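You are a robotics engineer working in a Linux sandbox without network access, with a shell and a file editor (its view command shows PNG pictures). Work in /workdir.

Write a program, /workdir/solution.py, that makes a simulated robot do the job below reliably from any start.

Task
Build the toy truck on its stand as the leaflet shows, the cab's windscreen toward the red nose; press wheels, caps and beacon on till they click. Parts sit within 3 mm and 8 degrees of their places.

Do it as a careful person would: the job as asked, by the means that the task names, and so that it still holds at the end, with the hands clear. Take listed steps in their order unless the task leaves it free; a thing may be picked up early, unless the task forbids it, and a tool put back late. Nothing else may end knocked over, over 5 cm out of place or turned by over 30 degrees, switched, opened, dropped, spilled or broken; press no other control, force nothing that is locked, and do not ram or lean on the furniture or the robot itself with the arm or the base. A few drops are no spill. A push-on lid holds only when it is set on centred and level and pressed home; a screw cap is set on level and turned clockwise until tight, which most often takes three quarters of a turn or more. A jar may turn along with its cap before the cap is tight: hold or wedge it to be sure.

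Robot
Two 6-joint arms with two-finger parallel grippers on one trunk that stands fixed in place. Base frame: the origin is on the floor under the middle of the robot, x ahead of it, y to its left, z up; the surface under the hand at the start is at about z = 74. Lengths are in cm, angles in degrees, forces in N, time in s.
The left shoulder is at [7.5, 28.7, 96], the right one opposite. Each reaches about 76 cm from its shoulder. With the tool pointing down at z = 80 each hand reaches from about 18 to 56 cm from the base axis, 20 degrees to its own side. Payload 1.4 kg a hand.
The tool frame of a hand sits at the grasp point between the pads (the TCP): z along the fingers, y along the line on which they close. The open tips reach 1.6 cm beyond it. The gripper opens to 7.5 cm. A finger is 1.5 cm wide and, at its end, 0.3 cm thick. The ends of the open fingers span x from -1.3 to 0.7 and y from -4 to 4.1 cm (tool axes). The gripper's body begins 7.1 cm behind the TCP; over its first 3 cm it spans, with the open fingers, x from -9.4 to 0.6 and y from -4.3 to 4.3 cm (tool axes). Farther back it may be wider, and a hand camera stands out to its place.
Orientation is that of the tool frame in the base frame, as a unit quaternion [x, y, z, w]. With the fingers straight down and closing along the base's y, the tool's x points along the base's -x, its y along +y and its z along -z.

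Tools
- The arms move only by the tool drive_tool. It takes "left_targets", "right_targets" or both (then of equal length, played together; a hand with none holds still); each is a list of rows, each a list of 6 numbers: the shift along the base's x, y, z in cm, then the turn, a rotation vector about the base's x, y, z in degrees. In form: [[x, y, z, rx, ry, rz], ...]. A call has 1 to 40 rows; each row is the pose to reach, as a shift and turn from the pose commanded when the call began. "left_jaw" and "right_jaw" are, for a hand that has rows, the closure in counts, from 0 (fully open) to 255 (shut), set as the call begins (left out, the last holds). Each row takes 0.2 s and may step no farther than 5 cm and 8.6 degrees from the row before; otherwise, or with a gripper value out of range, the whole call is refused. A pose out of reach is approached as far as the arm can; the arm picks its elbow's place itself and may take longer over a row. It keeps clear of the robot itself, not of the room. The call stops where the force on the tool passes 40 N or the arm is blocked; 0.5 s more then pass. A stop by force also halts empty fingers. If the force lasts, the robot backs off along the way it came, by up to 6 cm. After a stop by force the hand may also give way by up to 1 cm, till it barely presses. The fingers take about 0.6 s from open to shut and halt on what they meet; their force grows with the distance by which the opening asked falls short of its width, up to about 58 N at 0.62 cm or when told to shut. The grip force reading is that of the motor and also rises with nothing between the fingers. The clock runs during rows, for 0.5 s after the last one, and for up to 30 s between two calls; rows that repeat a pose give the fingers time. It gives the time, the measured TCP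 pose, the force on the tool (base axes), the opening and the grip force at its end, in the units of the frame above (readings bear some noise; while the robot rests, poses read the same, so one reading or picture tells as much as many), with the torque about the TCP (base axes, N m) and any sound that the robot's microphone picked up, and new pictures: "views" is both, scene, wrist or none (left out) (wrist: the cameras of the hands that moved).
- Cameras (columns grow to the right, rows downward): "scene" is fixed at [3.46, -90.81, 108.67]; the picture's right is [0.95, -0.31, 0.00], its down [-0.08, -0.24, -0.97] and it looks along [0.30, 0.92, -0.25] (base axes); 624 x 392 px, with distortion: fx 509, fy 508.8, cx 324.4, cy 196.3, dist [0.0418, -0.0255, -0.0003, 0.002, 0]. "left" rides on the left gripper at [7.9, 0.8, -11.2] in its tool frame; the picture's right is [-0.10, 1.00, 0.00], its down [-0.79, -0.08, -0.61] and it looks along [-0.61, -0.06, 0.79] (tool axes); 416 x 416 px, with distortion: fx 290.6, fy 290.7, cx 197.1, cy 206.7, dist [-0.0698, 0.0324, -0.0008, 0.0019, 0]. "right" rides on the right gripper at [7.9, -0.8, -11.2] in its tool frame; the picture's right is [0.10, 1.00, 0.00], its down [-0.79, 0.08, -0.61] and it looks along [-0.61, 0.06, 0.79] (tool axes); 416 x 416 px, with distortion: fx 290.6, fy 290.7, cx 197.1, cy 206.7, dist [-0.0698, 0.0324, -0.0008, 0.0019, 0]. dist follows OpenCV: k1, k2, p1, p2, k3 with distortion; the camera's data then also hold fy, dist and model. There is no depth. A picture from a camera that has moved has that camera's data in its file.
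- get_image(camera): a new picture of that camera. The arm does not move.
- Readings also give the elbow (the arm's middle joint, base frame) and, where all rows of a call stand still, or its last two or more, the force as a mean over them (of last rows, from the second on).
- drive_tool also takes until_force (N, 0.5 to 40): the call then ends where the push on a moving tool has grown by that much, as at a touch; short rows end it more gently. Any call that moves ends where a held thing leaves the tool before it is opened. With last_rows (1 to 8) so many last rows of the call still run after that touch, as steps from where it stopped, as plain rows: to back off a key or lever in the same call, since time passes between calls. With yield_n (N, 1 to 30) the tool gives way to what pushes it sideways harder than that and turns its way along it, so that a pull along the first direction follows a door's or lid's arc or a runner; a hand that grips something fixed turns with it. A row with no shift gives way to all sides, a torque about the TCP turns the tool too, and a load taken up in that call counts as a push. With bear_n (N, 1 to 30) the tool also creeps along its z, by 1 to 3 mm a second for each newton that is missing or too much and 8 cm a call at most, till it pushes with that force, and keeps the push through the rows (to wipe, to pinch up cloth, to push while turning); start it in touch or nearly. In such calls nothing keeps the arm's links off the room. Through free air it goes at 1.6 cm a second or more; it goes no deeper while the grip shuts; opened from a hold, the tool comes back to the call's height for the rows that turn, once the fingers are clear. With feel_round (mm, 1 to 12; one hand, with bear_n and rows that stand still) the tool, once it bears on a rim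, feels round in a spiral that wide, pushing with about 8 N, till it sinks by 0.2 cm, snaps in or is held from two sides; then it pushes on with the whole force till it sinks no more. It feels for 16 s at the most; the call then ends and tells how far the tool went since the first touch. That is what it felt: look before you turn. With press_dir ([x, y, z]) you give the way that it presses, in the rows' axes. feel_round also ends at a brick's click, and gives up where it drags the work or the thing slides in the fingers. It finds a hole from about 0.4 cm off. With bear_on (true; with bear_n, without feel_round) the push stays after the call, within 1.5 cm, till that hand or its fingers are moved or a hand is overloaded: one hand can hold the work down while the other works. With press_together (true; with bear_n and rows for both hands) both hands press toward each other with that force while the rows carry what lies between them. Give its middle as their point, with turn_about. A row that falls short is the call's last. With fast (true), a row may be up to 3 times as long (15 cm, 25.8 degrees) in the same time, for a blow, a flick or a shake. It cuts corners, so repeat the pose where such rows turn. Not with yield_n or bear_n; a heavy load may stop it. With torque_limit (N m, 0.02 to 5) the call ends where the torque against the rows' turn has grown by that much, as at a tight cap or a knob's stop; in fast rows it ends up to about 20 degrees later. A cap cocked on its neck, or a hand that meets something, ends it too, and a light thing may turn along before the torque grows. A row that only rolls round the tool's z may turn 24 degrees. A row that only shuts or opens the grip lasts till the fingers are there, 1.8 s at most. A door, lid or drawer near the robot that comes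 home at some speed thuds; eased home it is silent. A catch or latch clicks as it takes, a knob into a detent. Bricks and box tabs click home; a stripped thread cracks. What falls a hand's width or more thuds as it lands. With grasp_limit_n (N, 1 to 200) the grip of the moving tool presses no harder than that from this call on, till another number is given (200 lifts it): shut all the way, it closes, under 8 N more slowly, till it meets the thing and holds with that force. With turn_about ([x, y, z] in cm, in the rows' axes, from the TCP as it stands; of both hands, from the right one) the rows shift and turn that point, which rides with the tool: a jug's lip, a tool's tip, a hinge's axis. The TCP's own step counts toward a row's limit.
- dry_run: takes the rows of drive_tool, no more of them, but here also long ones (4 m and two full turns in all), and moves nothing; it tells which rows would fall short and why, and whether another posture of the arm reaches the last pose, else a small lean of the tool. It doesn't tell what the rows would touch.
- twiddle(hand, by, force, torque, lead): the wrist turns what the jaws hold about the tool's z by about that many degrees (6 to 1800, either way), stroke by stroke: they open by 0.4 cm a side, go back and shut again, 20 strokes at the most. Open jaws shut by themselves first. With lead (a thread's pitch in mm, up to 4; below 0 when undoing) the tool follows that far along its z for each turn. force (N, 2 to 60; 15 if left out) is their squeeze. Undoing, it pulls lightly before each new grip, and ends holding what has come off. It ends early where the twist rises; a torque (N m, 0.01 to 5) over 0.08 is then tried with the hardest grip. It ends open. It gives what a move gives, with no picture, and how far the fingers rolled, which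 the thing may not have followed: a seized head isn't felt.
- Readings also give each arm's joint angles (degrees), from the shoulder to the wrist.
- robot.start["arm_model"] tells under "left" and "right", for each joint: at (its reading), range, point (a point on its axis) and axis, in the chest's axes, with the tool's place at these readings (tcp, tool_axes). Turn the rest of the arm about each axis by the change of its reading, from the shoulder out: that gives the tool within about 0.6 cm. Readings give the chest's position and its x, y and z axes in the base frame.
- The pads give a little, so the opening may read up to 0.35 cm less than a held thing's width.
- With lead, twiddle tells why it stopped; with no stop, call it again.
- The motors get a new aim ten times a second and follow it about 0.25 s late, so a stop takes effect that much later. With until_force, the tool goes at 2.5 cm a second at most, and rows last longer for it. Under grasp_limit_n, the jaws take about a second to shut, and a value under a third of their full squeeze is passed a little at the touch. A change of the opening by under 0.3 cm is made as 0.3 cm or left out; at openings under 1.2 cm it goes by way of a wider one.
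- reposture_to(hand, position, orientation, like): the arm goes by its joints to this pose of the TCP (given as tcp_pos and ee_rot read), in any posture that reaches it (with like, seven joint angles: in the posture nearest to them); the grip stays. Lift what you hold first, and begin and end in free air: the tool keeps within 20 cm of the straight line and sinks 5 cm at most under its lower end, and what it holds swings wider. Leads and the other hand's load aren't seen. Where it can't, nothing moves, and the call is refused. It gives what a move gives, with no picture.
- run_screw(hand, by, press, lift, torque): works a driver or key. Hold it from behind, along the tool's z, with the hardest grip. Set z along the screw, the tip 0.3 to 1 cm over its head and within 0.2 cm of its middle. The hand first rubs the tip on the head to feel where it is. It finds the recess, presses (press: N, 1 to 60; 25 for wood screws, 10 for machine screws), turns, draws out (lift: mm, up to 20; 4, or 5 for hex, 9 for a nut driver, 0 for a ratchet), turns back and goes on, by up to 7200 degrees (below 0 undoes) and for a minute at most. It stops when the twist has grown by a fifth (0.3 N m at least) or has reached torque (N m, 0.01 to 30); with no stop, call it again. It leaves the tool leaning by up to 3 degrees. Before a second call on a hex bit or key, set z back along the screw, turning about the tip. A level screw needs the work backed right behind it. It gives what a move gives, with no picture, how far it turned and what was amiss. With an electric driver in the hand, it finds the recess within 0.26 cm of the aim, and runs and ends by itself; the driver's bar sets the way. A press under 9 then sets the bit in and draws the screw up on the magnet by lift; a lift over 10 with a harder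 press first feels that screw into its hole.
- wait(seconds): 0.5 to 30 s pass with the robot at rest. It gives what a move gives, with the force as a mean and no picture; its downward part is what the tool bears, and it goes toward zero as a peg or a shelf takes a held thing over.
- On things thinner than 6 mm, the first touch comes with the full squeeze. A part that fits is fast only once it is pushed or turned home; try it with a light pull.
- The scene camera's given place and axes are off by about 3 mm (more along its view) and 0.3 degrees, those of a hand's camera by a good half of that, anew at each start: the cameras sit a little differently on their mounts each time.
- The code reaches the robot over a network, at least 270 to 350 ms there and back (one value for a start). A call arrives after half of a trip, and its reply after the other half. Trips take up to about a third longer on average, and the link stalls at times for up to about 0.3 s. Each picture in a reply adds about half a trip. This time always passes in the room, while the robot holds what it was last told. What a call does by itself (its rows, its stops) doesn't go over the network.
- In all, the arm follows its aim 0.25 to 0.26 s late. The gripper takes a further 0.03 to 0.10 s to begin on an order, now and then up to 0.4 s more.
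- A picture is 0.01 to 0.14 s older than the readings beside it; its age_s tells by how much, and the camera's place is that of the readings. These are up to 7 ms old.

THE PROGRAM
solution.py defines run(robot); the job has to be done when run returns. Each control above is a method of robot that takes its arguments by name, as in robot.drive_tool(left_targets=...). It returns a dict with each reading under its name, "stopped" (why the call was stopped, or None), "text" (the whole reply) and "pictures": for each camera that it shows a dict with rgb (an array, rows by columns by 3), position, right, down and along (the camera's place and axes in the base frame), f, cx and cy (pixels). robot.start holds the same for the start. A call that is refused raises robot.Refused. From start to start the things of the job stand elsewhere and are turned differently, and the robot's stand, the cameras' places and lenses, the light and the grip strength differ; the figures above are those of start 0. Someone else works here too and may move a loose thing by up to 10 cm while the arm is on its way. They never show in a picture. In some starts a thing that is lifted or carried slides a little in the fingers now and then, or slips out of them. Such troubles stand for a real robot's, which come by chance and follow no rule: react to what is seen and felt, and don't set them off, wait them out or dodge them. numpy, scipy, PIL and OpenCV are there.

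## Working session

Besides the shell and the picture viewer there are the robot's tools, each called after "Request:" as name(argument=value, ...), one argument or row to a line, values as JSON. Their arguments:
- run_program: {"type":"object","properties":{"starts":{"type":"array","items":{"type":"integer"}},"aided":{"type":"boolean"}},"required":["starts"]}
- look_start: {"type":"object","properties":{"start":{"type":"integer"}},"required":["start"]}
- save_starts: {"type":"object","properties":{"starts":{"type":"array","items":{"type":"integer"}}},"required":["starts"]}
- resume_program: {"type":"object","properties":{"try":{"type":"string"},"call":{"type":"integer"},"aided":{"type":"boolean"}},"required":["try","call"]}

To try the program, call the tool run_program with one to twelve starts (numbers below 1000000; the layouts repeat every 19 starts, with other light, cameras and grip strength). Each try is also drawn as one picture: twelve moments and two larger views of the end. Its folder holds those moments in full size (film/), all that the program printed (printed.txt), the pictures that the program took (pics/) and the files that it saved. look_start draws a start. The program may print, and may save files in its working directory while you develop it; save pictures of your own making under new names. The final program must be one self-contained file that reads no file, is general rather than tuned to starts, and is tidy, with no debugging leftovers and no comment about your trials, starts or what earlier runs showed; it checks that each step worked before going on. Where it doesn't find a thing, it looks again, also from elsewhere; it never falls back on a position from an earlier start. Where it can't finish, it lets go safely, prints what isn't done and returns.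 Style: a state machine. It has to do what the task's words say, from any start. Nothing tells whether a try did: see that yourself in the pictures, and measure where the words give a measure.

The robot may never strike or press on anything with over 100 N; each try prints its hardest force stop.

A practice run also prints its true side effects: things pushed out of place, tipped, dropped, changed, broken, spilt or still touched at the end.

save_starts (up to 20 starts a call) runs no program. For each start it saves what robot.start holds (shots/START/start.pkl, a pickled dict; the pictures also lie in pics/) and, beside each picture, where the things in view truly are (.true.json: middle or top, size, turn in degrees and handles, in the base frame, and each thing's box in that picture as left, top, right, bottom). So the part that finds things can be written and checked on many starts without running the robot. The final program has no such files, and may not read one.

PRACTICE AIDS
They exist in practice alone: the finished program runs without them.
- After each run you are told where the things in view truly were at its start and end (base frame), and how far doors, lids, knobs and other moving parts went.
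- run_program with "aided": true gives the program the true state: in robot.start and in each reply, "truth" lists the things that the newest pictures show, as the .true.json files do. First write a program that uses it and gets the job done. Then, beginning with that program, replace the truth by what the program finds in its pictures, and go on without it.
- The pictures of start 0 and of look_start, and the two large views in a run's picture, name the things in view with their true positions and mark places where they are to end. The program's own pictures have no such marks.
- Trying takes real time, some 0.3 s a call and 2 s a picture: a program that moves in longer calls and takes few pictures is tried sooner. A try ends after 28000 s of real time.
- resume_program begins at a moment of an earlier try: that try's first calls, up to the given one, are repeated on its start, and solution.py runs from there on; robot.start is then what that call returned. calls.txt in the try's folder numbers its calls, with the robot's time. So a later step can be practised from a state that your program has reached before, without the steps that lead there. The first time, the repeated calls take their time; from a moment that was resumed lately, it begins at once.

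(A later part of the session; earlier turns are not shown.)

```bash
cd /workdir && cat src/g_scene.py
```

```text
# ---------------------------------------------------------------- what lies where

DECK_LEVEL = 76.5
ON_STAND = pose((0, 0, CHASSIS_LEVEL - MAT_LEVEL))
MAT_CELLS = np.array([(x, y, 0) for x in np.arange(-33, 33.1) for y in np.arange(-18.5, 9.6)])
ON_RESTS = pose((0, -14, DECK_LEVEL - MAT_LEVEL))


def camera_pose(picture):
    left, _, right = np.linalg.svd(np.array([picture['right'], picture['down'], picture['along']], float).T)
    return pose(picture['position'], left @ right)


def read_pose(reading, hand):
    return pose(reading[hand + '_tcp_pos'], Rotation.from_quat(reading[hand + '_ee_rot']).as_matrix())


class Thing:
    """One part in the room. It is sure once close pictures agree on it, and fitted once it is on the truck."""

    def __init__(self, kind):
        self.kind, self.shape = kind, kind.shape
        self.sightings = self.misses = self.troubles = self.carries = 0
        self.quality = 0.0
        self.sure = self.fitted = self.ends_known = False

    def __repr__(self):
        return self.kind.name


class Scene:
    """Follows the arms and all things through the pictures of the hand cameras."""

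    GOOD = 0.4

    def __init__(self, start):
        self.belief = Belief()
        self.things, self.lenses, self.mounts, self.openings = [], {}, {}, {}
        self.hints, self.cover, self.calibrated = [], np.full(len(MAT_CELLS), 0.6), set()
        self.chassis = self.stand = self.mat = self.leaflet = None
        self.read(start)
        for hand in SIDES:
            picture = start['pictures'][hand]
            self.lenses[hand] = Lens(picture)
            self.mounts[hand] = inverse(read_pose(start, hand)) @ camera_pose(picture)
            self.belief.put((hand, 'camera'), self.mounts[hand],
                            spread([0.15, 0.15, 0.25], 0.2, self.mounts[hand][:3, :3]), hand)

    def read(self, reading):
        for hand, side in SIDES.items():
            self.belief.read_joints(hand, arm_joints(side, read_pose(reading, hand)))
            self.openings[hand] = reading[hand + '_grip_width']

    def frame(self, key):
        return self.belief.frame(key)

    def holder(self, thing):
        parent = self.belief.parents[thing]
        return parent if parent in SIDES else None

    def of_kind(self, kind):
        return [thing for thing in self.things if thing.kind is kind]

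    def add(self, kind, frame, covariance, parent=None):
        thing = Thing(kind)
        self.things.append(thing)
        self.belief.put(thing, frame, covariance, parent)
        return thing

    def hint(self, kind, point, merit):
        """Notes a place where a part of this kind may be."""
        near = [hint for hint in self.hints if hint[0] is kind and np.linalg.norm(point - hint[1]) < 2.5]
        if all(merit > hint[2] for hint in near):
            self.hints = [hint for hint in self.hints if not any(hint is other for other in near)] + [(kind, point, merit)]

    def take_hint(self, kinds, reach):
        """The likeliest place for a part of one of these kinds, up to this far off the mat, or None."""
        known = [(thing.shape, inverse(self.frame(thing))) for thing in self.things if thing.sightings > 1 and not thing.fitted]
        hints = [hint for hint in self.hints if hint[0] in kinds and self.off_mat(hint[1]) < reach
                 and all(shape.distance(apply(back, [hint[1]]))[0] > 0.5 for shape, back in known)]
        best = max(hints, key=lambda hint: hint[2] - 0.03 * max(self.off_mat(hint[1]), 0), default=None)
        self.hints = [hint for hint in self.hints if hint is not best]
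        return best

    def forget(self, thing):
        self.hint(thing.kind, self.frame(thing)[:3, 3], 1.0 + thing.sure)
        for other in self.things:
            if self.belief.parents[other] is thing:
                self.belief.hand_over(other, None)
        self.things.remove(thing)
        self.belief.drop(thing)

    def blockers(self, hand, without=None, move=np.eye(4)):
        """What may stand between this hand's camera and a thing; move shifts the truck, its stand and the mat."""
        result = [(PLATFORM, np.eye(4))] + [(thing.shape, move @ self.frame(thing) if thing.fitted else self.frame(thing))
                                            for thing in self.things if thing is not without]
        for other, side in SIDES.items():
            opening = round(self.openings[other], 1)
            if other != hand:
                result.append((hand_shape(side, opening), self.frame(other)))
            elif without != hand:
                result.append((finger_shape(opening), self.frame(hand)))
        return result

    def observe(self, hand, picture):
        """Takes in a picture: corrects the camera's pose and the poses of the things in it."""
        tool = camera_pose(picture) @ inverse(self.mounts[hand])
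        self.belief.read_joints(hand, arm_joints(SIDES[hand], tool))
        view = View(self.lenses[hand], picture, self.frame((hand, 'camera')))
        view.hand, view.fits = hand, {}
        view.anchored = bool(self.mat) and self.anchor(view)
        for thing in sorted(self.things, key=lambda thing: (not thing.sure, thing is not self.chassis, -thing.shape.radius)):
            if not (thing is self.mat and view.anchored or thing in (self.mat, self.stand) and hand not in self.calibrated):
                self.track(view, thing)
                if not view.anchored and thing in view.fits and view.fits[thing].taken:
                    view.anchored = self.anchor(view)
        for thing in [thing for thing in self.things if not thing.fitted and not self.holder(thing)]:
            if thing.misses > (2.5 if thing.sure else min(thing.sightings, 2) - 0.1):
                self.forget(thing)
        if view.anchored:
            self.note_cover(view)
        return view

    def note_cover(self, view):
        """Keeps track of where the mat was last seen bare."""
        points = apply(self.frame(self.mat), MAT_CELLS)
        index = np.flatnonzero(unit(view.camera[:3, 3] - points)[:, 2] > 0.45)
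        index = index[view.sees(points[index], self.blockers(view.hand, self.mat))]
        if len(index):
            self.cover[index] += 0.5 * ((sample(view.bare, view.project(points[index])[None])[0] < 0.3) - self.cover[index])

    def anchor(self, view):
        """Places the camera by the mat's grid, unless one line might be taken for the next. Tells whether it did."""
        guess, camera, eye = self.frame(self.mat), (view.hand, 'camera'), view.camera[:3, 3]
        others = self.blockers(view.hand, self.mat)
        lines = Lines(view, GRID, guess, 0, others)
        if len(lines.points) < 8:
            return False
        middle = apply(guess, lines.points.mean(axis=0))
        slide = (np.eye(3) - np.outer(middle - eye, EZ) / (middle - eye)[2]) @ carry(middle - guess[:3, 3])[:3]
        doubt, lever = self.belief.doubt(self.mat, camera), carry(guess[:3, 3] - eye)
        leeway = 1.45 - 2.5 * np.sqrt(np.linalg.eigvalsh(slide @ doubt @ slide.T).max())
        fits = [Fit(GRID, guess, doubt + lever @ spread(0.1, 0.5) @ lever.T, [view], others, (3, 1.5, 0.8, 0.5), guess @ pose(shift))
                for shift in (np.zeros(3), lines.nearest_shift(guess)) if np.abs(shift).max() < leeway]
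        fit = max(fits, key=lambda fit: fit.support, default=None)
        if not fit or fit.support < 4 or Lines(view, GRID, fit.frame, 0, others).contrast() < 2:
            return False
        step, quality = self.grid_step(view, fit.frame)
        if quality < 0.45 and view.hand not in self.calibrated:
            return False
        self.calibrated.add(view.hand)
        if step.any():
            self.belief.loosen_arm(view.hand, 2.0)
            fit = Fit(GRID, guess, doubt + spread(2, 0.5), [view], others, (0.8, 0.5), fit.frame @ pose(step))
        change, floor = twist_between(guess, fit.frame), lever @ spread(0.012, 0.04) @ lever.T
        if change @ np.linalg.solve(doubt + fit.covariance + floor, change) > 40:
            self.belief.loosen_arm(view.hand)
        self.accept(view, self.mat, fit, floor)
        return True

    def grid_step(self, view, grid):
        """By how many squares the chassis shows a fit of the grid to be off, and how well the chassis then fits."""
        def quality(step):
            move = grid @ pose(step) @ inverse(self.frame(self.mat))
            others = self.blockers(view.hand, self.chassis, move)
            fit = Fit(CHASSIS.shape, move @ self.frame(self.chassis), spread(0.08, 1), [view], others, (1.5, 0.9))
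            return fit.quality if fit.expected > 60 else 0

        step, best = np.zeros(3), quality(np.zeros(3))
        if 0 < best < 0.42:
            rated = [(quality(np.array(other)), np.array(other)) for other in product((-2, 0, 2), (-2, 0, 2), (0,)) if any(other)]
            rival, other = max(rated, key=lambda item: item[0])
            if rival > max(0.45, best + 0.12):
                step, best = other, rival
        return step, best

    def track(self, view, thing):
        guess = self.frame(thing)
        if not self.in_sight(view, guess, thing.shape):
            return
        if thing not in (self.stand, self.mat):
            self.belief.loosen(thing, spread(0.005, 0.05))
        others = self.blockers(view.hand, thing)
        doubt = self.belief.doubt(thing, (view.hand, 'camera'))
        fit = self.search(view, thing.shape, guess, doubt, others)
        if thing is self.chassis and fit.expected > 60 and (fit.surprise > 20 or fit.quality < 0.45):
            wider = self.search(view, thing.shape, guess, doubt + spread(0.25, 1.5), others)
            if wider.quality > max(self.GOOD, fit.quality + 0.08 * (fit.surprise < 20)) - 0.01:
                fit = wider
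                self.jostle()
                if not view.anchored:
                    self.belief.loosen_arm(view.hand)
        view.fits[thing] = fit
        fit.taken = max(fit.quality, fit.match - 0.2) > self.GOOD and fit.support > 6 and fit.surprise < 40
        if fit.taken:
            self.accept(view, thing, fit)
        elif fit.expected > 14 and thing.kind in LOOSE_KINDS:
            patch = Patch(view, thing.kind, view.project(apply(guess, thing.kind.anchor)), others)
            thing.misses += 1 if patch.filling(guess) < 0.55 else 0.3

    def jostle(self, share=1.0):
        """Allows for the chassis to have moved within the play of its stand."""
        self.belief.loosen(self.chassis, share ** 2 * spread([0.06, 0.06, 0.01], [0.3, 0.1, 1.2]))

    @staticmethod
    def in_sight(view, frame, shape):
        middle = apply(frame, shape.middle)
        depth = (middle - view.camera[:3, 3]) @ view.camera[:3, 2]
        if shape.radius > 20:
            return True
        if not 3 < depth < 30 + 8 * shape.radius:
            return False
        pixel, reach = view.project(middle), view.lens.f * shape.radius / depth
        return (pixel > -reach).all() and (pixel < np.array(view.lens.size) + reach).all()

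    @staticmethod
    def search(view, shape, guess, doubt, others):
        """Fits a shape, searching as widely as the doubt about it asks."""
        distance = np.linalg.norm(apply(guess, shape.middle) - view.camera[:3, 3])
        across = view.camera[:3, :2]
        blur = np.sqrt(np.trace(across.T @ doubt[:3, :3] @ across) / 2) * view.lens.f / distance
        doubt = doubt + spread(0.01, 0.05)
        starts = [guess]
        if blur > 1.5:
            edges = Edges(view, shape, guess, 0, others)
            if len(edges.points):
                shifts = edges.best_shifts(min(3 * blur + 2, 60), 3 if blur > 5 else 1)
                eye = view.camera[:3, 3]
                middle = edges.pixels.mean(axis=0)
                starts = [about(eye, swing(view.rays(middle), view.rays(middle + shift))) @ guess for shift in shifts]
        widths = (6, 4, 2.5, 1.5, 0.9) if blur > 5 else (3, 1.5, 0.9)
        fits = [Fit(shape, guess, doubt, [view], others, widths, start) for start in starts]
        return max(fits, key=lambda fit: fit.support)

    def accept(self, view, key, fit, floor=None):
        """Puts a fit into the filter, trusting it no further than a floor, or than shapes and lenses allow."""
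        if floor is None:
            offset = fit.frame[:3, 3] - view.camera[:3, 3]
            floor = spread(np.array([0.0008, 0.0008, 0.003]) * np.linalg.norm(offset), 0.15, swing(EZ, unit(offset)))
            floor += spread(0.15, 0.3) * (key is self.mat or key is self.leaflet)
        damping = np.linalg.inv(np.eye(6) + fit.information @ floor)
        self.belief.absorb(key, (view.hand, 'camera'), view.camera, fit.frame, damping @ fit.information,
                           damping @ fit.pull, alone=key is self.leaflet or fit.quality < 0.5 and view.hand in self.calibrated)
        view.camera = self.frame((view.hand, 'camera'))
        if key not in SIDES:
            key.sightings, key.misses, key.quality = key.sightings + 1, 0, fit.quality

    def check_fingers(self, view):
        """Learns how the camera sits on its hand from where it shows the fingertips."""
        shape = finger_shape(round(self.openings[view.hand], 2))
        doubt = self.belief.doubt(view.hand, (view.hand, 'camera'))
        fit = Fit(shape, self.frame(view.hand), doubt, [view], widths=(6, 3, 1.5, 0.9))
        if fit.quality > 0.5:
            self.accept(view, view.hand, fit)
        return fit

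    def blobs(self, view, colour, others):
        """Middle and area of each patch of a colour that no known thing accounts for."""
        mask = (view.share(colour) > 0.5).astype(np.uint8) * view.lens.inside
        for shape, frame in others:
            silhouette(view, shape, frame, mask, 0, rim=5)
        mask = cv2.morphologyEx(mask, cv2.MORPH_CLOSE, np.ones((3, 3), np.uint8))
        mask = cv2.morphologyEx(mask, cv2.MORPH_OPEN, np.ones((3, 3), np.uint8))
        _, _, stats, middles = cv2.connectedComponentsWithStats(mask)
        return [(middle, area) for middle, area in zip(middles[1:], stats[1:, cv2.CC_STAT_AREA]) if area > 15]

    def find_chassis(self, view):
        """Finds the chassis on its stand in a picture from above."""
        others = self.blockers(view.hand)
        blobs = sorted(self.blobs(view, 'red', others), key=lambda blob: -blob[1])[:12]
        wood = cv2.blur(view.share('wood'), (5, 5))
        grid = np.array([[x, y, 0] for x in np.linspace(-9, 7, 12) for y in np.linspace(-3.5, 3.5, 6)])
        ring = np.array([[x, y, -2] for x in np.linspace(-9, 9, 12) for y in (-6.5, 6.5)])
        rated = []
        for pixel, _ in blobs:
            nose = view.on_level(pixel, CHASSIS_LEVEL)
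            for yaw in np.arange(0, 360, 6) * DEG:
                for across in (-3.3, 0, 3.3):
                    frame = flat_pose(*nose, yaw) @ pose((-8.5, across, 0))
                    inside, around = (view.project(apply(frame, points))[None] for points in (grid, ring))
                    rated.append((sample(wood, inside).mean() * sample(view.share('mat'), around).mean(), frame))
        fits = []
        for _, guess in sorted(rated, key=lambda item: -item[0])[:4]:
            fits.append(self.search(view, CHASSIS.shape, guess, spread([1, 1, 2], 4), others))
        best = max(fits, key=lambda fit: fit.support, default=None)
        if best is None or best.quality < 0.33 or best.expected < 90:
            return False
        level = flat_pose(*best.frame[:2, 3], MAT_LEVEL, yaw_of(best.frame))
        self.mat = self.add(MAT, level, spread([10, 10, 0.001], [0.001, 0.001, 20]))
        self.stand = self.add(STAND, ON_STAND, spread(0.02, 0.05), self.mat)
        self.chassis = self.add(CHASSIS, ON_STAND, spread([0.05, 0.05, 0.015], [0.1, 0.05, 0.5]), self.mat)
        for thing in self.things:
            thing.fitted = thing.sure = True
        doubt = self.belief.doubt(self.chassis, (view.hand, 'camera'))
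        self.accept(view, self.chassis, Fit(CHASSIS.shape, level @ ON_STAND, doubt, [view], others, (1.5, 0.9), best.frame))
        self.anchor(view)
        return True

    def find_deck(self, view):
        """Looks for the deck on its rests."""
        rests, others = self.frame(self.mat) @ ON_RESTS, self.blockers(view.hand)
        own = spread([0.5, 0.5, 0.05], [1, 1, 3])
        doubt = own + self.belief.doubt(self.mat, (view.hand, 'camera'))
        guesses = [rests @ flat_pose(0, 0, 0, yaw) for yaw in (0, np.pi)]
        fit, guess = max(((self.search(view, DECK.shape, guess, doubt, others), guess) for guess in guesses),
                         key=lambda item: item[0].support)
        if fit.quality > 0.45 and fit.support > 60 and fit.surprise < 25:
            fit.guess, fit.own = guess, own
            self.adopt(view, self.add(DECK, guess, own), fit)

    def find_leaflet(self, view):
        """Looks for the leaflet behind the mat; till it is found, a wide one is assumed."""
        others, mat = self.blockers(view.hand), self.frame(self.mat)
        doubt = spread([2, 2, 0.2], [1, 1, 4], mat[:3, :3])
        fits = [Fit(LEAFLET.shape, mat @ flat_pose(x, y, TABLE_LEVEL - MAT_LEVEL, 0), doubt, [view], others,
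                    (12, 8, 4, 2, 1)) for x in np.arange(-10, 11, 2) for y in (13.5, 16)]
        fits = [fit for fit in fits if fit.quality > 0.65 and fit.support > 25 and fit.surprise < 12
                and np.linalg.eigvalsh(fit.covariance[:2, :2]).max() < 0.5 ** 2]
        if fits:
            best = max(fits, key=lambda fit: fit.support)
            self.leaflet = self.add(LEAFLET, best.frame, spread([0.7, 0.7, 0.2], [1.5, 1.5, 1.5]))
            self.leaflet.fitted = True

    def off_mat(self, points):
        """How far points lie outside the mat's outline; negative within it."""
        local = apply(inverse(self.frame(self.mat)), points)[..., :2]
        return np.maximum(np.array(MAT_BOX[::2]) - local, local - np.array(MAT_BOX[1::2])).max(axis=-1)

    def resting_guesses(self, view, kind, pixel):
        """The poses in which a part could rest so that its colour shows at this pixel."""
        edge = self.off_mat(view.on_level(pixel, MAT_LEVEL + 0.5))
        levels = [level for level, fits in ((MAT_LEVEL, edge < 1), (TABLE_LEVEL, edge > -1)) if fits]
        for level in [DECK_LEVEL - 0.4] if kind is DECK else levels:
            for rest, height, yaws in kind.rests:
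                for yaw in yaws:
                    rotation = turn(EZ, yaw) @ rest
                    anchor = rotation @ kind.anchor + (0.8 * height * EZ if kind.colour == 'bright' else 0)
                    yield pose(view.on_level(pixel, level + height + anchor[2]) - anchor, rotation)

    def identify(self, view, kind, pixel, others, loose=False, tries=5):
        """Fits of a part to the patch of its colour at this pixel, the likeliest first."""
        point, patch = view.on_level(pixel, MAT_LEVEL + 1), Patch(view, kind, pixel, others)
        guesses = sorted(self.resting_guesses(view, kind, pixel), key=patch.overlap, reverse=True)
        loose = loose or abs(self.off_mat(point)) < kind.shape.radius + 0.5
        own = spread([1, 1, 0.5], [15, 15, 15]) if loose else spread([1, 1, 0.05], [1.5, 1.5, 15])
        lever = carry(point - self.frame(self.mat)[:3, 3])
        doubt = own + lever @ self.belief.doubt(self.mat, (view.hand, 'camera')) @ lever.T
        fits = []
        for guess in guesses[:tries]:
            if patch.overlap(guess) > 0.3:
                fit = Fit(kind.shape, guess, doubt, [view], others, (5, 3, 1.5, 0.9))
                fit.guess, fit.own, fit.loose, fit.overlap = guess, own, loose, patch.overlap(fit.frame)
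                fit.merit = fit.quality + fit.overlap - 0.01 * fit.surprise
                fits.append(fit)
        return sorted(fits, key=lambda fit: -fit.merit)

    def intrudes(self, shape, frame, things):
        """Those of the things that a shape at this pose would be well inside of."""
        points = apply(frame, shape.cloud)
        return [thing for thing in things if thing is not self.mat and np.mean(
            thing.shape.distance(apply(inverse(self.frame(thing)), points)) < (-0.4 if thing.fitted else 0)) > 0.1]

    def discover(self, view, kinds, reach, keen=False):
        """Adds the parts of these kinds that the view shows within reach of the mat; if keen, in odd poses too."""
        if DECK in kinds and not self.of_kind(DECK):
            self.find_deck(view)
        for kind in kinds:
            others = self.blockers(view.hand)
            masks = [item for item in others if item[0] is not MAT.shape]
            for pixel, area in self.blobs(view, kind.colour, masks):
                point = view.on_level(pixel, MAT_LEVEL + 1)
                distance = np.linalg.norm(point - view.camera[:3, 3])
                size = area * (distance / view.lens.f) ** 2
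                if distance > 42 or self.off_mat(point) > reach or not kind.sizes[0] < size < kind.sizes[1]:
                    continue
                fits = self.identify(view, kind, pixel, others)[:1]
                if keen:
                    fits += self.identify(view, kind, pixel, others, loose=True)[:1]
                fit = next((fit for fit in fits if self.convincing(view, kind, fit, others)
                            and not self.intrudes(kind.shape, fit.frame, self.things)), None)
                if fit:
                    thing = self.add(kind, fit.guess, fit.own)
                    self.adopt(view, thing, fit)
                    for other in [other for other in self.things if not other.sure and other.shape.radius < kind.shape.radius]:
                        if self.intrudes(other.shape, self.frame(other), [thing]):
                            self.forget(other)
                    others = self.blockers(view.hand)
                elif fits and fits[0].merit > 0.8 and not keen:
                    self.hint(kind, fits[0].frame[:3, 3], fits[0].merit)

    @staticmethod
    def convincing(view, kind, fit, others):
        shown = view.sees(apply(fit.frame, kind.shape.cloud), [item for item in others if item[0] is not MAT.shape]).mean()
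        return (fit.quality > 0.5 and fit.overlap > 0.6 and fit.support > 6 and fit.surprise < 25
                and shown > (0.6 if kind is DECK or fit.merit > 1.45 and fit.support > 20 else 0.8))

    def adopt(self, view, thing, fit):
        """Begins a thing's estimate anew from a fit."""
        self.belief.put(thing, fit.guess, fit.own)
        thing.sure = thing.ends_known = False
        fit.taken, view.fits[thing] = True, fit
        self.accept(view, thing, fit)

    def review(self, view, thing):
        """Weighs the tracked pose of a loose part against fresh fits. Tells whether it stood."""
        kind, tracked = thing.kind, view.fits.get(thing)
        others, pixel = self.blockers(view.hand, thing), view.project(apply(self.frame(thing), kind.anchor))
        fits = self.identify(view, kind, pixel, others) + self.identify(view, kind, pixel, others, loose=True, tries=2)
        fresh = max(fits, key=lambda fit: fit.merit - 0.06 * fit.loose, default=None)
        if tracked and tracked.taken and (not fresh or thing.kind.apart(fresh.frame, tracked.frame) < 0.35
                                          or tracked.quality + Patch(view, kind, pixel, others).overlap(tracked.frame) > fresh.merit - 0.07):
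            return True
        if fresh and self.convincing(view, kind, fresh, others):
            self.adopt(view, thing, fresh)
        return False

    def relocate(self, view, thing, doubt):
        """Seeks a thing that may have moved by about this much (base axes), and moves it if it is clearly elsewhere."""
        guess, others, tracked = self.frame(thing), self.blockers(view.hand, thing), view.fits.get(thing)
        twists = np.random.default_rng(0).multivariate_normal(np.zeros(6), doubt, 16) * (np.arange(16) > 0)[:, None]
        wide = doubt + self.belief.doubt(thing, (view.hand, 'camera'))
        fits = [Fit(thing.shape, guess, wide, [view], others, (6, 3, 1.5, 0.9), twisted(guess, twist)) for twist in twists]
        fit = max(fits, key=lambda fit: fit.support * (fit.match + fit.quality) * np.exp(-0.01 * fit.surprise))
        before = tracked.quality + tracked.match if tracked and tracked.surprise < 12 else 0.7
        fit.taken = fit.quality + fit.match > max(before + 0.22, 1.1) and fit.support > 6 and fit.surprise < 25
        if fit.taken:
            axes = np.kron(np.eye(2), self.frame(self.belief.parents[thing])[:3, :3])
            self.belief.loosen(thing, axes.T @ doubt @ axes)
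            self.accept(view, thing, fit)
            view.fits[thing] = fit
        return fit.taken

    def check_ends(self, view, thing):
        """Looks for the hole in the end of a round part that faces the camera, and turns the estimate over if need be."""
        frame, reach = self.frame(thing), thing.shape.half[2]
        facing = unit(view.camera[:3, 3] - frame[:3, 3]) @ frame[:3, 2]
        spots = [np.c_[circle(radius, count=10), np.full(10, np.sign(facing) * reach)] for radius in (0.08, 0.5)]
        points = apply(frame, np.concatenate(spots))
        if abs(facing) < 0.4 or not view.sees(points, self.blockers(view.hand, thing)).all():
            return
        light = sample(view.smooth, view.project(points)[None])[0].max(axis=1)
        if (np.median(light[:10]) < 0.72 * np.median(light[10:])) == (facing > 0):
            self.belief.values[thing] = self.belief.values[thing] @ pose(rotation=turn(EX, np.pi))
        thing.ends_known = True

    def grasp(self, hand, thing, axis):
        """The fingers have shut on a part: that centres it and turns this axis of it across them."""
        self.belief.hand_over(thing, hand)
        held = self.belief.values[thing]
        axis = unit(held[1, :3] * [1, 1, 0]) if thing.kind.spun else axis
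        held = pose(held[:3, 3] * [1, 0, 1], swing(held[:3, :3] @ axis, EY) @ held[:3, :3])
        self.belief.values[thing] = held
        self.belief.loosen(thing, spread([0.06, 1, 0.04], [20, 2, 20]))
        self.belief.absorb(thing, hand, np.eye(4), held, np.diag([0, 0.02 ** -2, 0, (0.5 * DEG) ** -2, 0, (0.5 * DEG) ** -2]),
                           np.zeros(6), alone=True)
```

```bash
cd /workdir && cat src/c_parts.py src/f_belief.py
```

```text
# ---------------------------------------------------------------- the kit

TABLE_LEVEL, MAT_LEVEL, CHASSIS_LEVEL = 74.0, 75.1, 77.1
CORNERS = [(1, 1), (1, -1), (-1, 1), (-1, -1)]
POST_X, POST_Y, POST_HEIGHT = 8.4, 1.9, 3.5
AXLE_X = 2.06
MAT_BOX = (-33.85, 33.85, -19.45, 10.45)
ALONG_X = pose(rotation=axes_from(EZ, EX))
ALONG_Y = pose(rotation=axes_from(EX, EY))


def face(position, normal):
    """A frame on an upright face: x runs level along it, y up and z out."""
    return pose(position, axes_from(EZ, normal))


def chassis_shape():
    """x points to the nose, and the origin is on the plate's top."""
    solids = [box(-9.3, 9.3, -3.9, 3.9, -0.4, 0, 'wood')]
    for sx, sy in CORNERS:
        solids += fence(sx * 0.7, sx * 7.6, sy * 1.4, sy * 3.9, 0.2, 0.6, 'wood')
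        solids.append(cylinder(0.24, 0, POST_HEIGHT, 'wood', sx * POST_X, sy * POST_Y, count=12))
    marks = [patch(rectangle(7.7, 9.3, *across), 0, 'red', 'any') for across in ((-3.9, -2.7), (-1.1, 1.1), (2.7, 3.9))]
    return Shape(solids, marks, step=0.25)


def stand_shape():
    """The rail and the blocks between which the chassis lies loose, in its frame."""
    floor = MAT_LEVEL - CHASSIS_LEVEL
    solids = [box(-10.2, 10.2, -2.15, 2.15, floor, -0.4, 'wood')]
    for side in (1, -1):
        solids += [box(-1.6, 1.6, side * 4.0, side * 4.8, floor, 0, 'wood'),
                   box(side * 9.4, side * 10.2, -1.2, 1.2, -0.4, 0, 'wood')]
    return Shape(solids, step=0.25)


def mat_shape():
    """The mat, in the axes of the chassis that stands on it, with the origin on its top."""
    return Shape([], [patch(rectangle(*MAT_BOX), 0, 'mat', 'any')], step=1.0,
                 plain=[box(*MAT_BOX, TABLE_LEVEL - MAT_LEVEL, -0.02, 'wood')])


class Grid:
    """The lines that are printed on the mat, as stretches from one crossing to the next."""

    def __init__(self):
        across = [(x, y - 4.5, 0, 0, 1, 0) for x in range(-32, 33, 2) for y in range(-12, 13, 2)]
        along = [(x, y - 4.5, 0, 1, 0, 0) for x in range(-31, 32, 2) for y in range(-13, 14, 2)]
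        self.points, self.tangents = np.hsplit(np.array(across + along, float), 2)
        self.spots = self.points[:, None] + np.linspace(-0.8, 0.8, 17)[:, None] * self.tangents[:, None]


def leaflet_shape():
    """The leaflet on its easel, in the chassis's axes, with the origin at the middle of its foot."""
    lean = pose(rotation=turn(EX, 60 * DEG))
    outline = rectangle(-22, 22, 0, 30.5)
    return Shape([], [patch(outline, 0, 'white', 'any', lean)], step=1.0,
                 plain=[Solid(outline, -3, -0.02, 'white', frame=lean)])


def motor_shape():
    """x points to the gearbox end and z along the axle."""
    can = circle(1.0, count=28)
    can[:, 1] = can[:, 1].clip(-0.72, 0.72)
    can = can[np.sort(ConvexHull(can).vertices)]
    solids = [box(-0.55, 3.15, -1.1, 1.1, -0.93, 0.93, 'yellow'),
              Solid(can, -2.75, -0.55, 'grey', smooth=True, frame=ALONG_X),
              Solid(can, -3.15, -2.75, 'black', smooth=True, frame=ALONG_X),
              cylinder(0.44, 0.93, 1.33, 'any', AXLE_X, count=12),
              cylinder(0.26, 1.33, 2.25, 'any', AXLE_X, count=12)]
    return Shape(solids, step=0.15)


def wheel_shape():
    """z points out of the closed face."""
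    hole = patch(circle(0.28, count=16), 0, 'any', 'red', pose((0, 0, -0.78), turn(EX, np.pi)))
    return Shape([cylinder(2.1, -0.52, 0.52, 'black', count=48), cylinder(2.03, 0.52, 0.78, 'red', count=48),
                  cylinder(2.03, -0.78, -0.52, 'red', count=48)], [hole], creases=False)


def sleeve_shape(colour, radius, length, hole, through):
    """A spacer, cap or beacon: the hole is at the end toward -z."""
    below = pose((0, 0, -length / 2), turn(EX, np.pi))
    marks = [patch(circle(hole, count=12), 0, 'any', colour, below)]
    if through:
        marks.append(patch(circle(hole, count=12), length / 2, 'any', colour))
    return Shape([cylinder(radius, -length / 2, length / 2, colour)], marks, step=0.12)


def cab_shape():
    """x points out of the windscreen, and the origin is in the middle of the box."""
    marks = [patch(rectangle(-1.9, 1.9, 0.1, 1.55), 0, 'any', 'orange', face((2.0, 0, 0), EX))]
    for side in (1, -1):
        marks.append(patch(rectangle(-side * 0.1, -side * 1.6, 0.2, 1.4), 0, 'any', 'orange',
                           face((0, side * 2.3, 0), side * EY)))
    return Shape([box(-2.0, 2.0, -2.3, 2.3, -1.8, 1.8, 'orange'), cylinder(0.24, 1.8, 2.55, 'any', count=12)], marks)


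def battery_shape():
    return Shape([box(low, high, -1.3, 1.3, -0.8, 0.8, colour)
                  for low, high, colour in ((-2.3, -0.73, 'black'), (-0.73, 0.73, 'white'), (0.73, 2.3, 'black'))])


def deck_shape():
    """x points to the cab's frame, and the origin is on the plate's top."""
    solids = ([box(-9.3, 9.3, -2.8, 2.8, -0.4, 0, 'white')] + fence(2.3, 6.9, -2.6, 2.6, 0.2, 0.5, 'orange')
              + fence(-6.2, -1.0, -1.6, 1.6, 0.2, 0.5, 'wood'))
    marks = [patch(circle(0.28, sx * POST_X, sy * POST_Y, 12), 0, 'any', 'white') for sx, sy in CORNERS]
    return Shape(solids, marks, step=0.25)


class Kind:
    """A sort of part: its shape, the colour it is found by, and the ways it can rest on a level."""

    def __init__(self, name, count, shape, colour, rests, sizes=None, anchor=(0, 0, 0), spun=False, period=360):
        self.name, self.count, self.shape, self.colour = name, count, shape, colour
        self.sizes, self.anchor, self.spun, self.period = sizes, np.array(anchor, float), spun, period
        self.rests = []
        for rotation in rests:
            upright = spun and abs(rotation[2, 2]) > 0.99
            yaws = [0.0] if upright else np.arange(0, period, 20) * DEG
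            self.rests.append((rotation, -(shape.corners @ rotation[2]).min(), yaws))

    def __repr__(self):
        return self.name

    def apart(self, frame, other):
        """How far two poses are from taking up the same room."""
        if self.spun:
            return (np.linalg.norm(frame[:3, 3] - other[:3, 3])
                    + self.shape.radius * np.linalg.norm(np.cross(frame[:3, 2], other[:3, 2])))
        twists = [twist_between(frame @ flat_pose(0, 0, 0, angle * DEG), other) for angle in range(0, 360, self.period)]
        return min(np.linalg.norm(twist[:3]) + self.shape.radius * np.linalg.norm(twist[3:]) / 2 for twist in twists)


def rolled(*degrees):
    return [turn(EX, angle * DEG) for angle in degrees]


def pitched(*degrees):
    return [turn(EY, angle * DEG) for angle in degrees]


GRID = Grid()
CHASSIS = Kind('chassis', 1, chassis_shape(), 'wood', [])
STAND = Kind('stand', 1, stand_shape(), 'wood', [])
MAT = Kind('mat', 1, mat_shape(), 'mat', [])
LEAFLET = Kind('leaflet', 1, leaflet_shape(), 'white', [])
DECK = Kind('deck', 1, deck_shape(), 'orange', rolled(0), (1.5, 16), anchor=(4.6, 0, 0.3))
MOTOR = Kind('motor', 4, motor_shape(), 'yellow', rolled(0, 90, -90, 140, -140) + pitched(90, -90), (2, 22), anchor=(1.3, 0, 0))
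WHEEL = Kind('wheel', 4, wheel_shape(), 'red', rolled(0, 90), (2, 26), spun=True)
SPACER = Kind('spacer', 4, sleeve_shape('blue', 0.65, 2.3, 0.27, True), 'blue', rolled(0, 90), (0.6, 6), spun=True, period=180)
CAP = Kind('cap', 4, sleeve_shape('white', 0.65, 1.4, 0.25, False), 'bright', rolled(0, 90), (0.5, 4.5), spun=True)
BEACON = Kind('beacon', 1, sleeve_shape('green', 0.8, 1.8, 0.25, False), 'green', rolled(0, 90), (0.8, 7), spun=True)
CAB = Kind('cab', 1, cab_shape(), 'orange', rolled(0, 90, -90) + pitched(90, -90), (7, 45))
BATTERY = Kind('battery', 1, battery_shape(), 'bright', rolled(0, 90), (1.5, 9), period=180)
LOOSE_KINDS = [DECK, MOTOR, WHEEL, CAB, SPACER, BEACON, CAP, BATTERY]
HOLLOW = [WHEEL, CAP, BEACON]

# ---------------------------------------------------------------- the robot's own parts

PLATFORM = Shape([], plain=[box(-30, 16.8, -45, 45, 79, 86.3, 'black'), box(-12, 8, -9, 9, 79, 170, 'black')])
FINGER_OUTLINES = [([(0.56, 1.6), (-0.64, 1.6), (-2.78, -1.2), (0.6, -1.2)], 0.27, 0.75),
                   ([(0.6, -1.2), (-2.9, -1.2), (-6.2, -4.0), (0.6, -4.0)], 0.75, 1.75),
                   ([(0.6, -4.0), (-6.2, -4.0), (-9.4, -5.1), (-9.4, -7.1), (0.6, -7.1)], 2.4, 2.4)]


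def finger_solids(side, opening):
    """The sections of one finger in the tool frame, from its tip back."""
    frame = pose((0, side * (opening / 2 + 0.03), 0), np.column_stack([EX, -side * EZ, side * EY]))
    solids = []
    for outline, thin, thick in FINGER_OUTLINES:
        outline = np.array(outline)[::-side]
        heights = np.interp(outline[:, 1], [outline[:, 1].min(), outline[:, 1].max()], [thick, thin])
        solids.append(Solid(outline * [1, -side], 0, heights, 'black', frame=frame))
    return solids


@lru_cache(maxsize=200)
def finger_shape(opening):
    """Both fingers and the gripper's body, as the hand's own camera sees them."""
    left, right = finger_solids(1, opening), finger_solids(-1, opening)
    return Shape([left[0], right[0]], plain=left[1:] + right[1:] + [box(-9.4, 0.8, -6.4, 6.4, -10, -5.6, 'black')],
                 creases=False)


@lru_cache(maxsize=200)
def hand_shape(side, opening):
    """The room that a hand takes up, with its wrist and camera, and with some to spare far from the tips."""
    camera = pose((7.9, 0.78 * side, -11.3), axes_from([-0.79, -0.08 * side, -0.61], [-0.61, -0.06 * side, 0.79]))
    reach = opening / 2 + 2.7
    body = [box(-9.7, 0.8, -reach, reach, -7.1, -4.9, 'black'), box(-9.4, 0.8, -5.0, 5.0, -8.6, -7.1, 'black'),
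            box(-9.0, -1.0, -3.4, 3.4, -11.4, -8.6, 'black'), cylinder(3.2, -19.5, -11.4, 'black', -4.4, count=8),
            box(-2.0, 8.0, -1.2, 1.2, -13.0, -11.4, 'black'), box(-1.3, 1.3, -1.3, 1.3, -2.5, 0.3, 'black', frame=camera)]
    return Shape(finger_solids(1, opening) + finger_solids(-1, opening) + body, step=0.45)

# ---------------------------------------------------------------- the estimate

def carry(offset):
    """Takes a twist about one point into the same motion about a point at this offset from it."""
    result = np.eye(6)
    result[:3, 3:] = np.cross(offset, np.eye(3))
    return result


class Belief:
    """A Kalman filter over the arms' errors and the poses of all things.

    A pose is kept in the frame of its parent: a hand, another thing, or None for the room. An arm's
    errors are a shift and tilt of its base, the offsets of its joints, how they give under load, and
    a play that is lost as the arm moves on. Together they turn the fingertips, but hardly shift them.
    """

    ARM_SPREAD = np.r_[[1.5] * 3, [0.4 * DEG] * 3, np.array([1.5, 2, 2, 4, 3, 3]) * DEG,
                       np.array([0, 0.15, 0.3, 0.7, 1.0, 0.7]) * DEG]
    PLAY = np.array([0.1, 0.1, 0.15, 0.25, 0.25, 0.25]) * DEG
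    PLAY_SPAN = 40 * DEG
    TIP_SPREAD = 0.6
    PIVOT = np.array([40.0, 0.0, MAT_LEVEL])

    def __init__(self):
        self.values, self.parents, self.slots, self.joints = {}, {}, {}, {}
        self.covariance = np.zeros((0, 0))
        for hand in SIDES:
            deviations = np.r_[self.ARM_SPREAD, self.PLAY]
            self.put(hand, np.zeros(len(deviations)), np.diag(deviations ** 2))
        for hand, side in SIDES.items():
            for x, y in ((28, 30), (35, 0), (52, 15)):
                self.joints[hand] = arm_joints(side, pose((x, side * y, 80), DOWN))
                gain = self.linearised(hand)[1][:3]
                shared = self.covariance @ gain.T
                self.covariance -= shared @ np.linalg.solve(gain @ shared + self.TIP_SPREAD ** 2 * np.eye(3), shared.T)
        self.joints = {}

    def put(self, key, value, covariance, parent=None):
        """Begins an estimate anew."""
        if key not in self.slots:
            self.slots[key] = slice(len(self.covariance), len(self.covariance) + len(covariance))
            self.covariance = np.pad(self.covariance, (0, len(covariance)))
        slot = self.slots[key]
        self.covariance[slot, :] = self.covariance[:, slot] = 0
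        self.covariance[slot, slot] = covariance
        self.values[key], self.parents[key] = value, parent

    def drop(self, key):
        slot = self.slots.pop(key)
        self.covariance = np.delete(np.delete(self.covariance, slot, axis=0), slot, axis=1)
        for name, other in self.slots.items():
            if other.start > slot.start:
                self.slots[name] = slice(other.start - 6, other.stop - 6)
        del self.values[key], self.parents[key]

    def loosen(self, key, covariance):
        self.covariance[self.slots[key], self.slots[key]] += covariance

    def loosen_arm(self, hand, shift=0.1):
        """Allows for a play well beyond the usual, and for the work having been pushed along the table."""
        self.loosen(hand, np.diag(np.r_[shift, shift, 0, 0, 0, 0.2 * DEG, np.zeros(12), 3 * self.PLAY] ** 2))

    def read_joints(self, hand, joints):
        moved = np.linalg.norm(joints - self.joints.get(hand, joints))
        keep = np.exp(-moved / self.PLAY_SPAN - 0.03 * min(moved / DEG, 1))
        play = slice(self.slots[hand].stop - 6, self.slots[hand].stop)
        self.values[hand] = self.values[hand] * np.r_[np.ones(18), np.full(6, keep)]
        self.covariance[play, :] *= keep
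        self.covariance[:, play] *= keep
        self.covariance[play, play] += np.diag(self.PLAY ** 2 * (1 - keep ** 2))
        self.joints[hand] = joints

    def arm_base(self, hand):
        errors = self.values[hand]
        return pose(errors[:3]) @ about(self.PIVOT, turn(errors[3:6]))

    def joint_errors(self, hand, joints):
        errors = self.values[hand]
        keep = np.exp(-np.linalg.norm(joints - self.joints[hand], axis=-1, keepdims=True) / self.PLAY_SPAN)
        return errors[6:12] + errors[12:18] * joint_loads(SIDES[hand], joints) + errors[18:] * keep

    def tool_at(self, hand, joints):
        """Where the tool truly is at these joint readings."""
        return self.arm_base(hand) @ arm_chain(SIDES[hand], joints + self.joint_errors(hand, joints))[2]

    def joints_for(self, hand, tools):
        """The joint readings at which the tool truly has these poses."""
        true = arm_joints(SIDES[hand], inverse(self.arm_base(hand)) @ tools)
        return true - self.joint_errors(hand, true - self.joint_errors(hand, true))

    def joints_near(self, hand, tool):
        """The joint readings for a pose in free air; if the arm is too short, the tool leans back toward the shoulder."""
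        axis = unit(np.cross(tool[:3, 3] - SHOULDER * [1, SIDES[hand], 1], EZ))
        leaned = [pose(tool[:3, 3], turn(axis, lean * DEG) @ tool[:3, :3]) for lean in range(0, 31, 2)]
        joints = self.joints_for(hand, np.array(leaned))
        return joints[np.minimum(joint_room(joints), 3 * DEG).argmax()]

    def frame(self, key):
        if key is None:
            return np.eye(4)
        if key in SIDES:
            return self.tool_at(key, self.joints[key])
        return self.frame(self.parents[key]) @ self.values[key]

    def linearised(self, key):
        """A pose in the room, and how its twist follows from the filter's state."""
        gain = np.zeros((6, len(self.covariance)))
        if key is None:
            return np.eye(4), gain
        if key in SIDES:
            joints, base = self.joints[key], self.arm_base(key)
            points, axes, tool = arm_chain(SIDES[key], joints + self.joint_errors(key, joints))
            points, axes, tool = apply(base, points), axes @ base[:3, :3].T, base @ tool
            turns = np.c_[np.cross(axes, tool[:3, 3] - points), axes].T
            gain[:, self.slots[key]] = np.c_[carry(tool[:3, 3] - self.PIVOT), turns,
                                             turns * joint_loads(SIDES[key], joints), turns]
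            return tool, gain
        parent, gain = self.linearised(self.parents[key])
        frame = parent @ self.values[key]
        gain = carry(frame[:3, 3] - parent[:3, 3]) @ gain
        gain[:, self.slots[key]] += np.kron(np.eye(2), parent[:3, :3])
        return frame, gain

    def relative(self, key, other):
        """A pose in the room, and how it moves with the state against another one."""
        frame, gain = self.linearised(key)
        base, base_gain = self.linearised(other)
        return frame, base, gain - carry(frame[:3, 3] - base[:3, 3]) @ base_gain

    def doubt(self, key, other):
        """Covariance, in base axes, of one pose as seen from another."""
        gain = self.relative(key, other)[2]
        return gain @ self.covariance @ gain.T

    def hand_over(self, key, parent):
        """From now on the thing keeps its place against this parent."""
        frame, base, gain = self.relative(key, parent)
        gain = np.kron(np.eye(2), base[:3, :3].T) @ gain
        slot, shared = self.slots[key], gain @ self.covariance
        own = shared @ gain.T
        self.covariance[slot, :], self.covariance[:, slot] = shared, shared.T
        self.covariance[slot, slot] = own
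        self.values[key], self.parents[key] = inverse(base) @ frame, parent

    def absorb(self, key, other, anchor, frame, information, pull, alone=False):
        """Takes in a finding: with the other at the anchor, the thing would lie about at this frame.

        The finding's log likelihood is pull . t - t . information . t / 2 for a twist t of the frame.
        With alone, no estimate but the thing's own is changed.
        """
        before, step = dict(self.values), np.zeros(len(self.covariance))
        for _ in range(3):
            now, base, gain = self.relative(key, other)
            motion = anchor @ inverse(base)
            gain = np.kron(np.eye(2), motion[:3, :3]) @ gain
            error = twist_between(frame, motion @ now) - gain @ step
            shared = self.covariance @ gain.T
            weight = shared @ np.linalg.inv(np.eye(6) + information @ gain @ shared)
            last, step = step, weight @ (pull - information @ error)
            for name, slot in self.slots.items():
                self.values[name] = before[name] + step[slot] if name in SIDES else twisted(before[name], step[slot])
            if np.abs(gain @ (step - last)).max() < 0.01:
                break
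        learnt = weight @ information @ shared.T
        if alone:
            self.values = {**before, key: self.values[key]}
            kept = np.ones(len(learnt), bool)
            kept[self.slots[key]] = False
            learnt[np.ix_(kept, kept)] = 0
        self.covariance -= learnt
        self.covariance = (self.covariance + self.covariance.T) / 2
```

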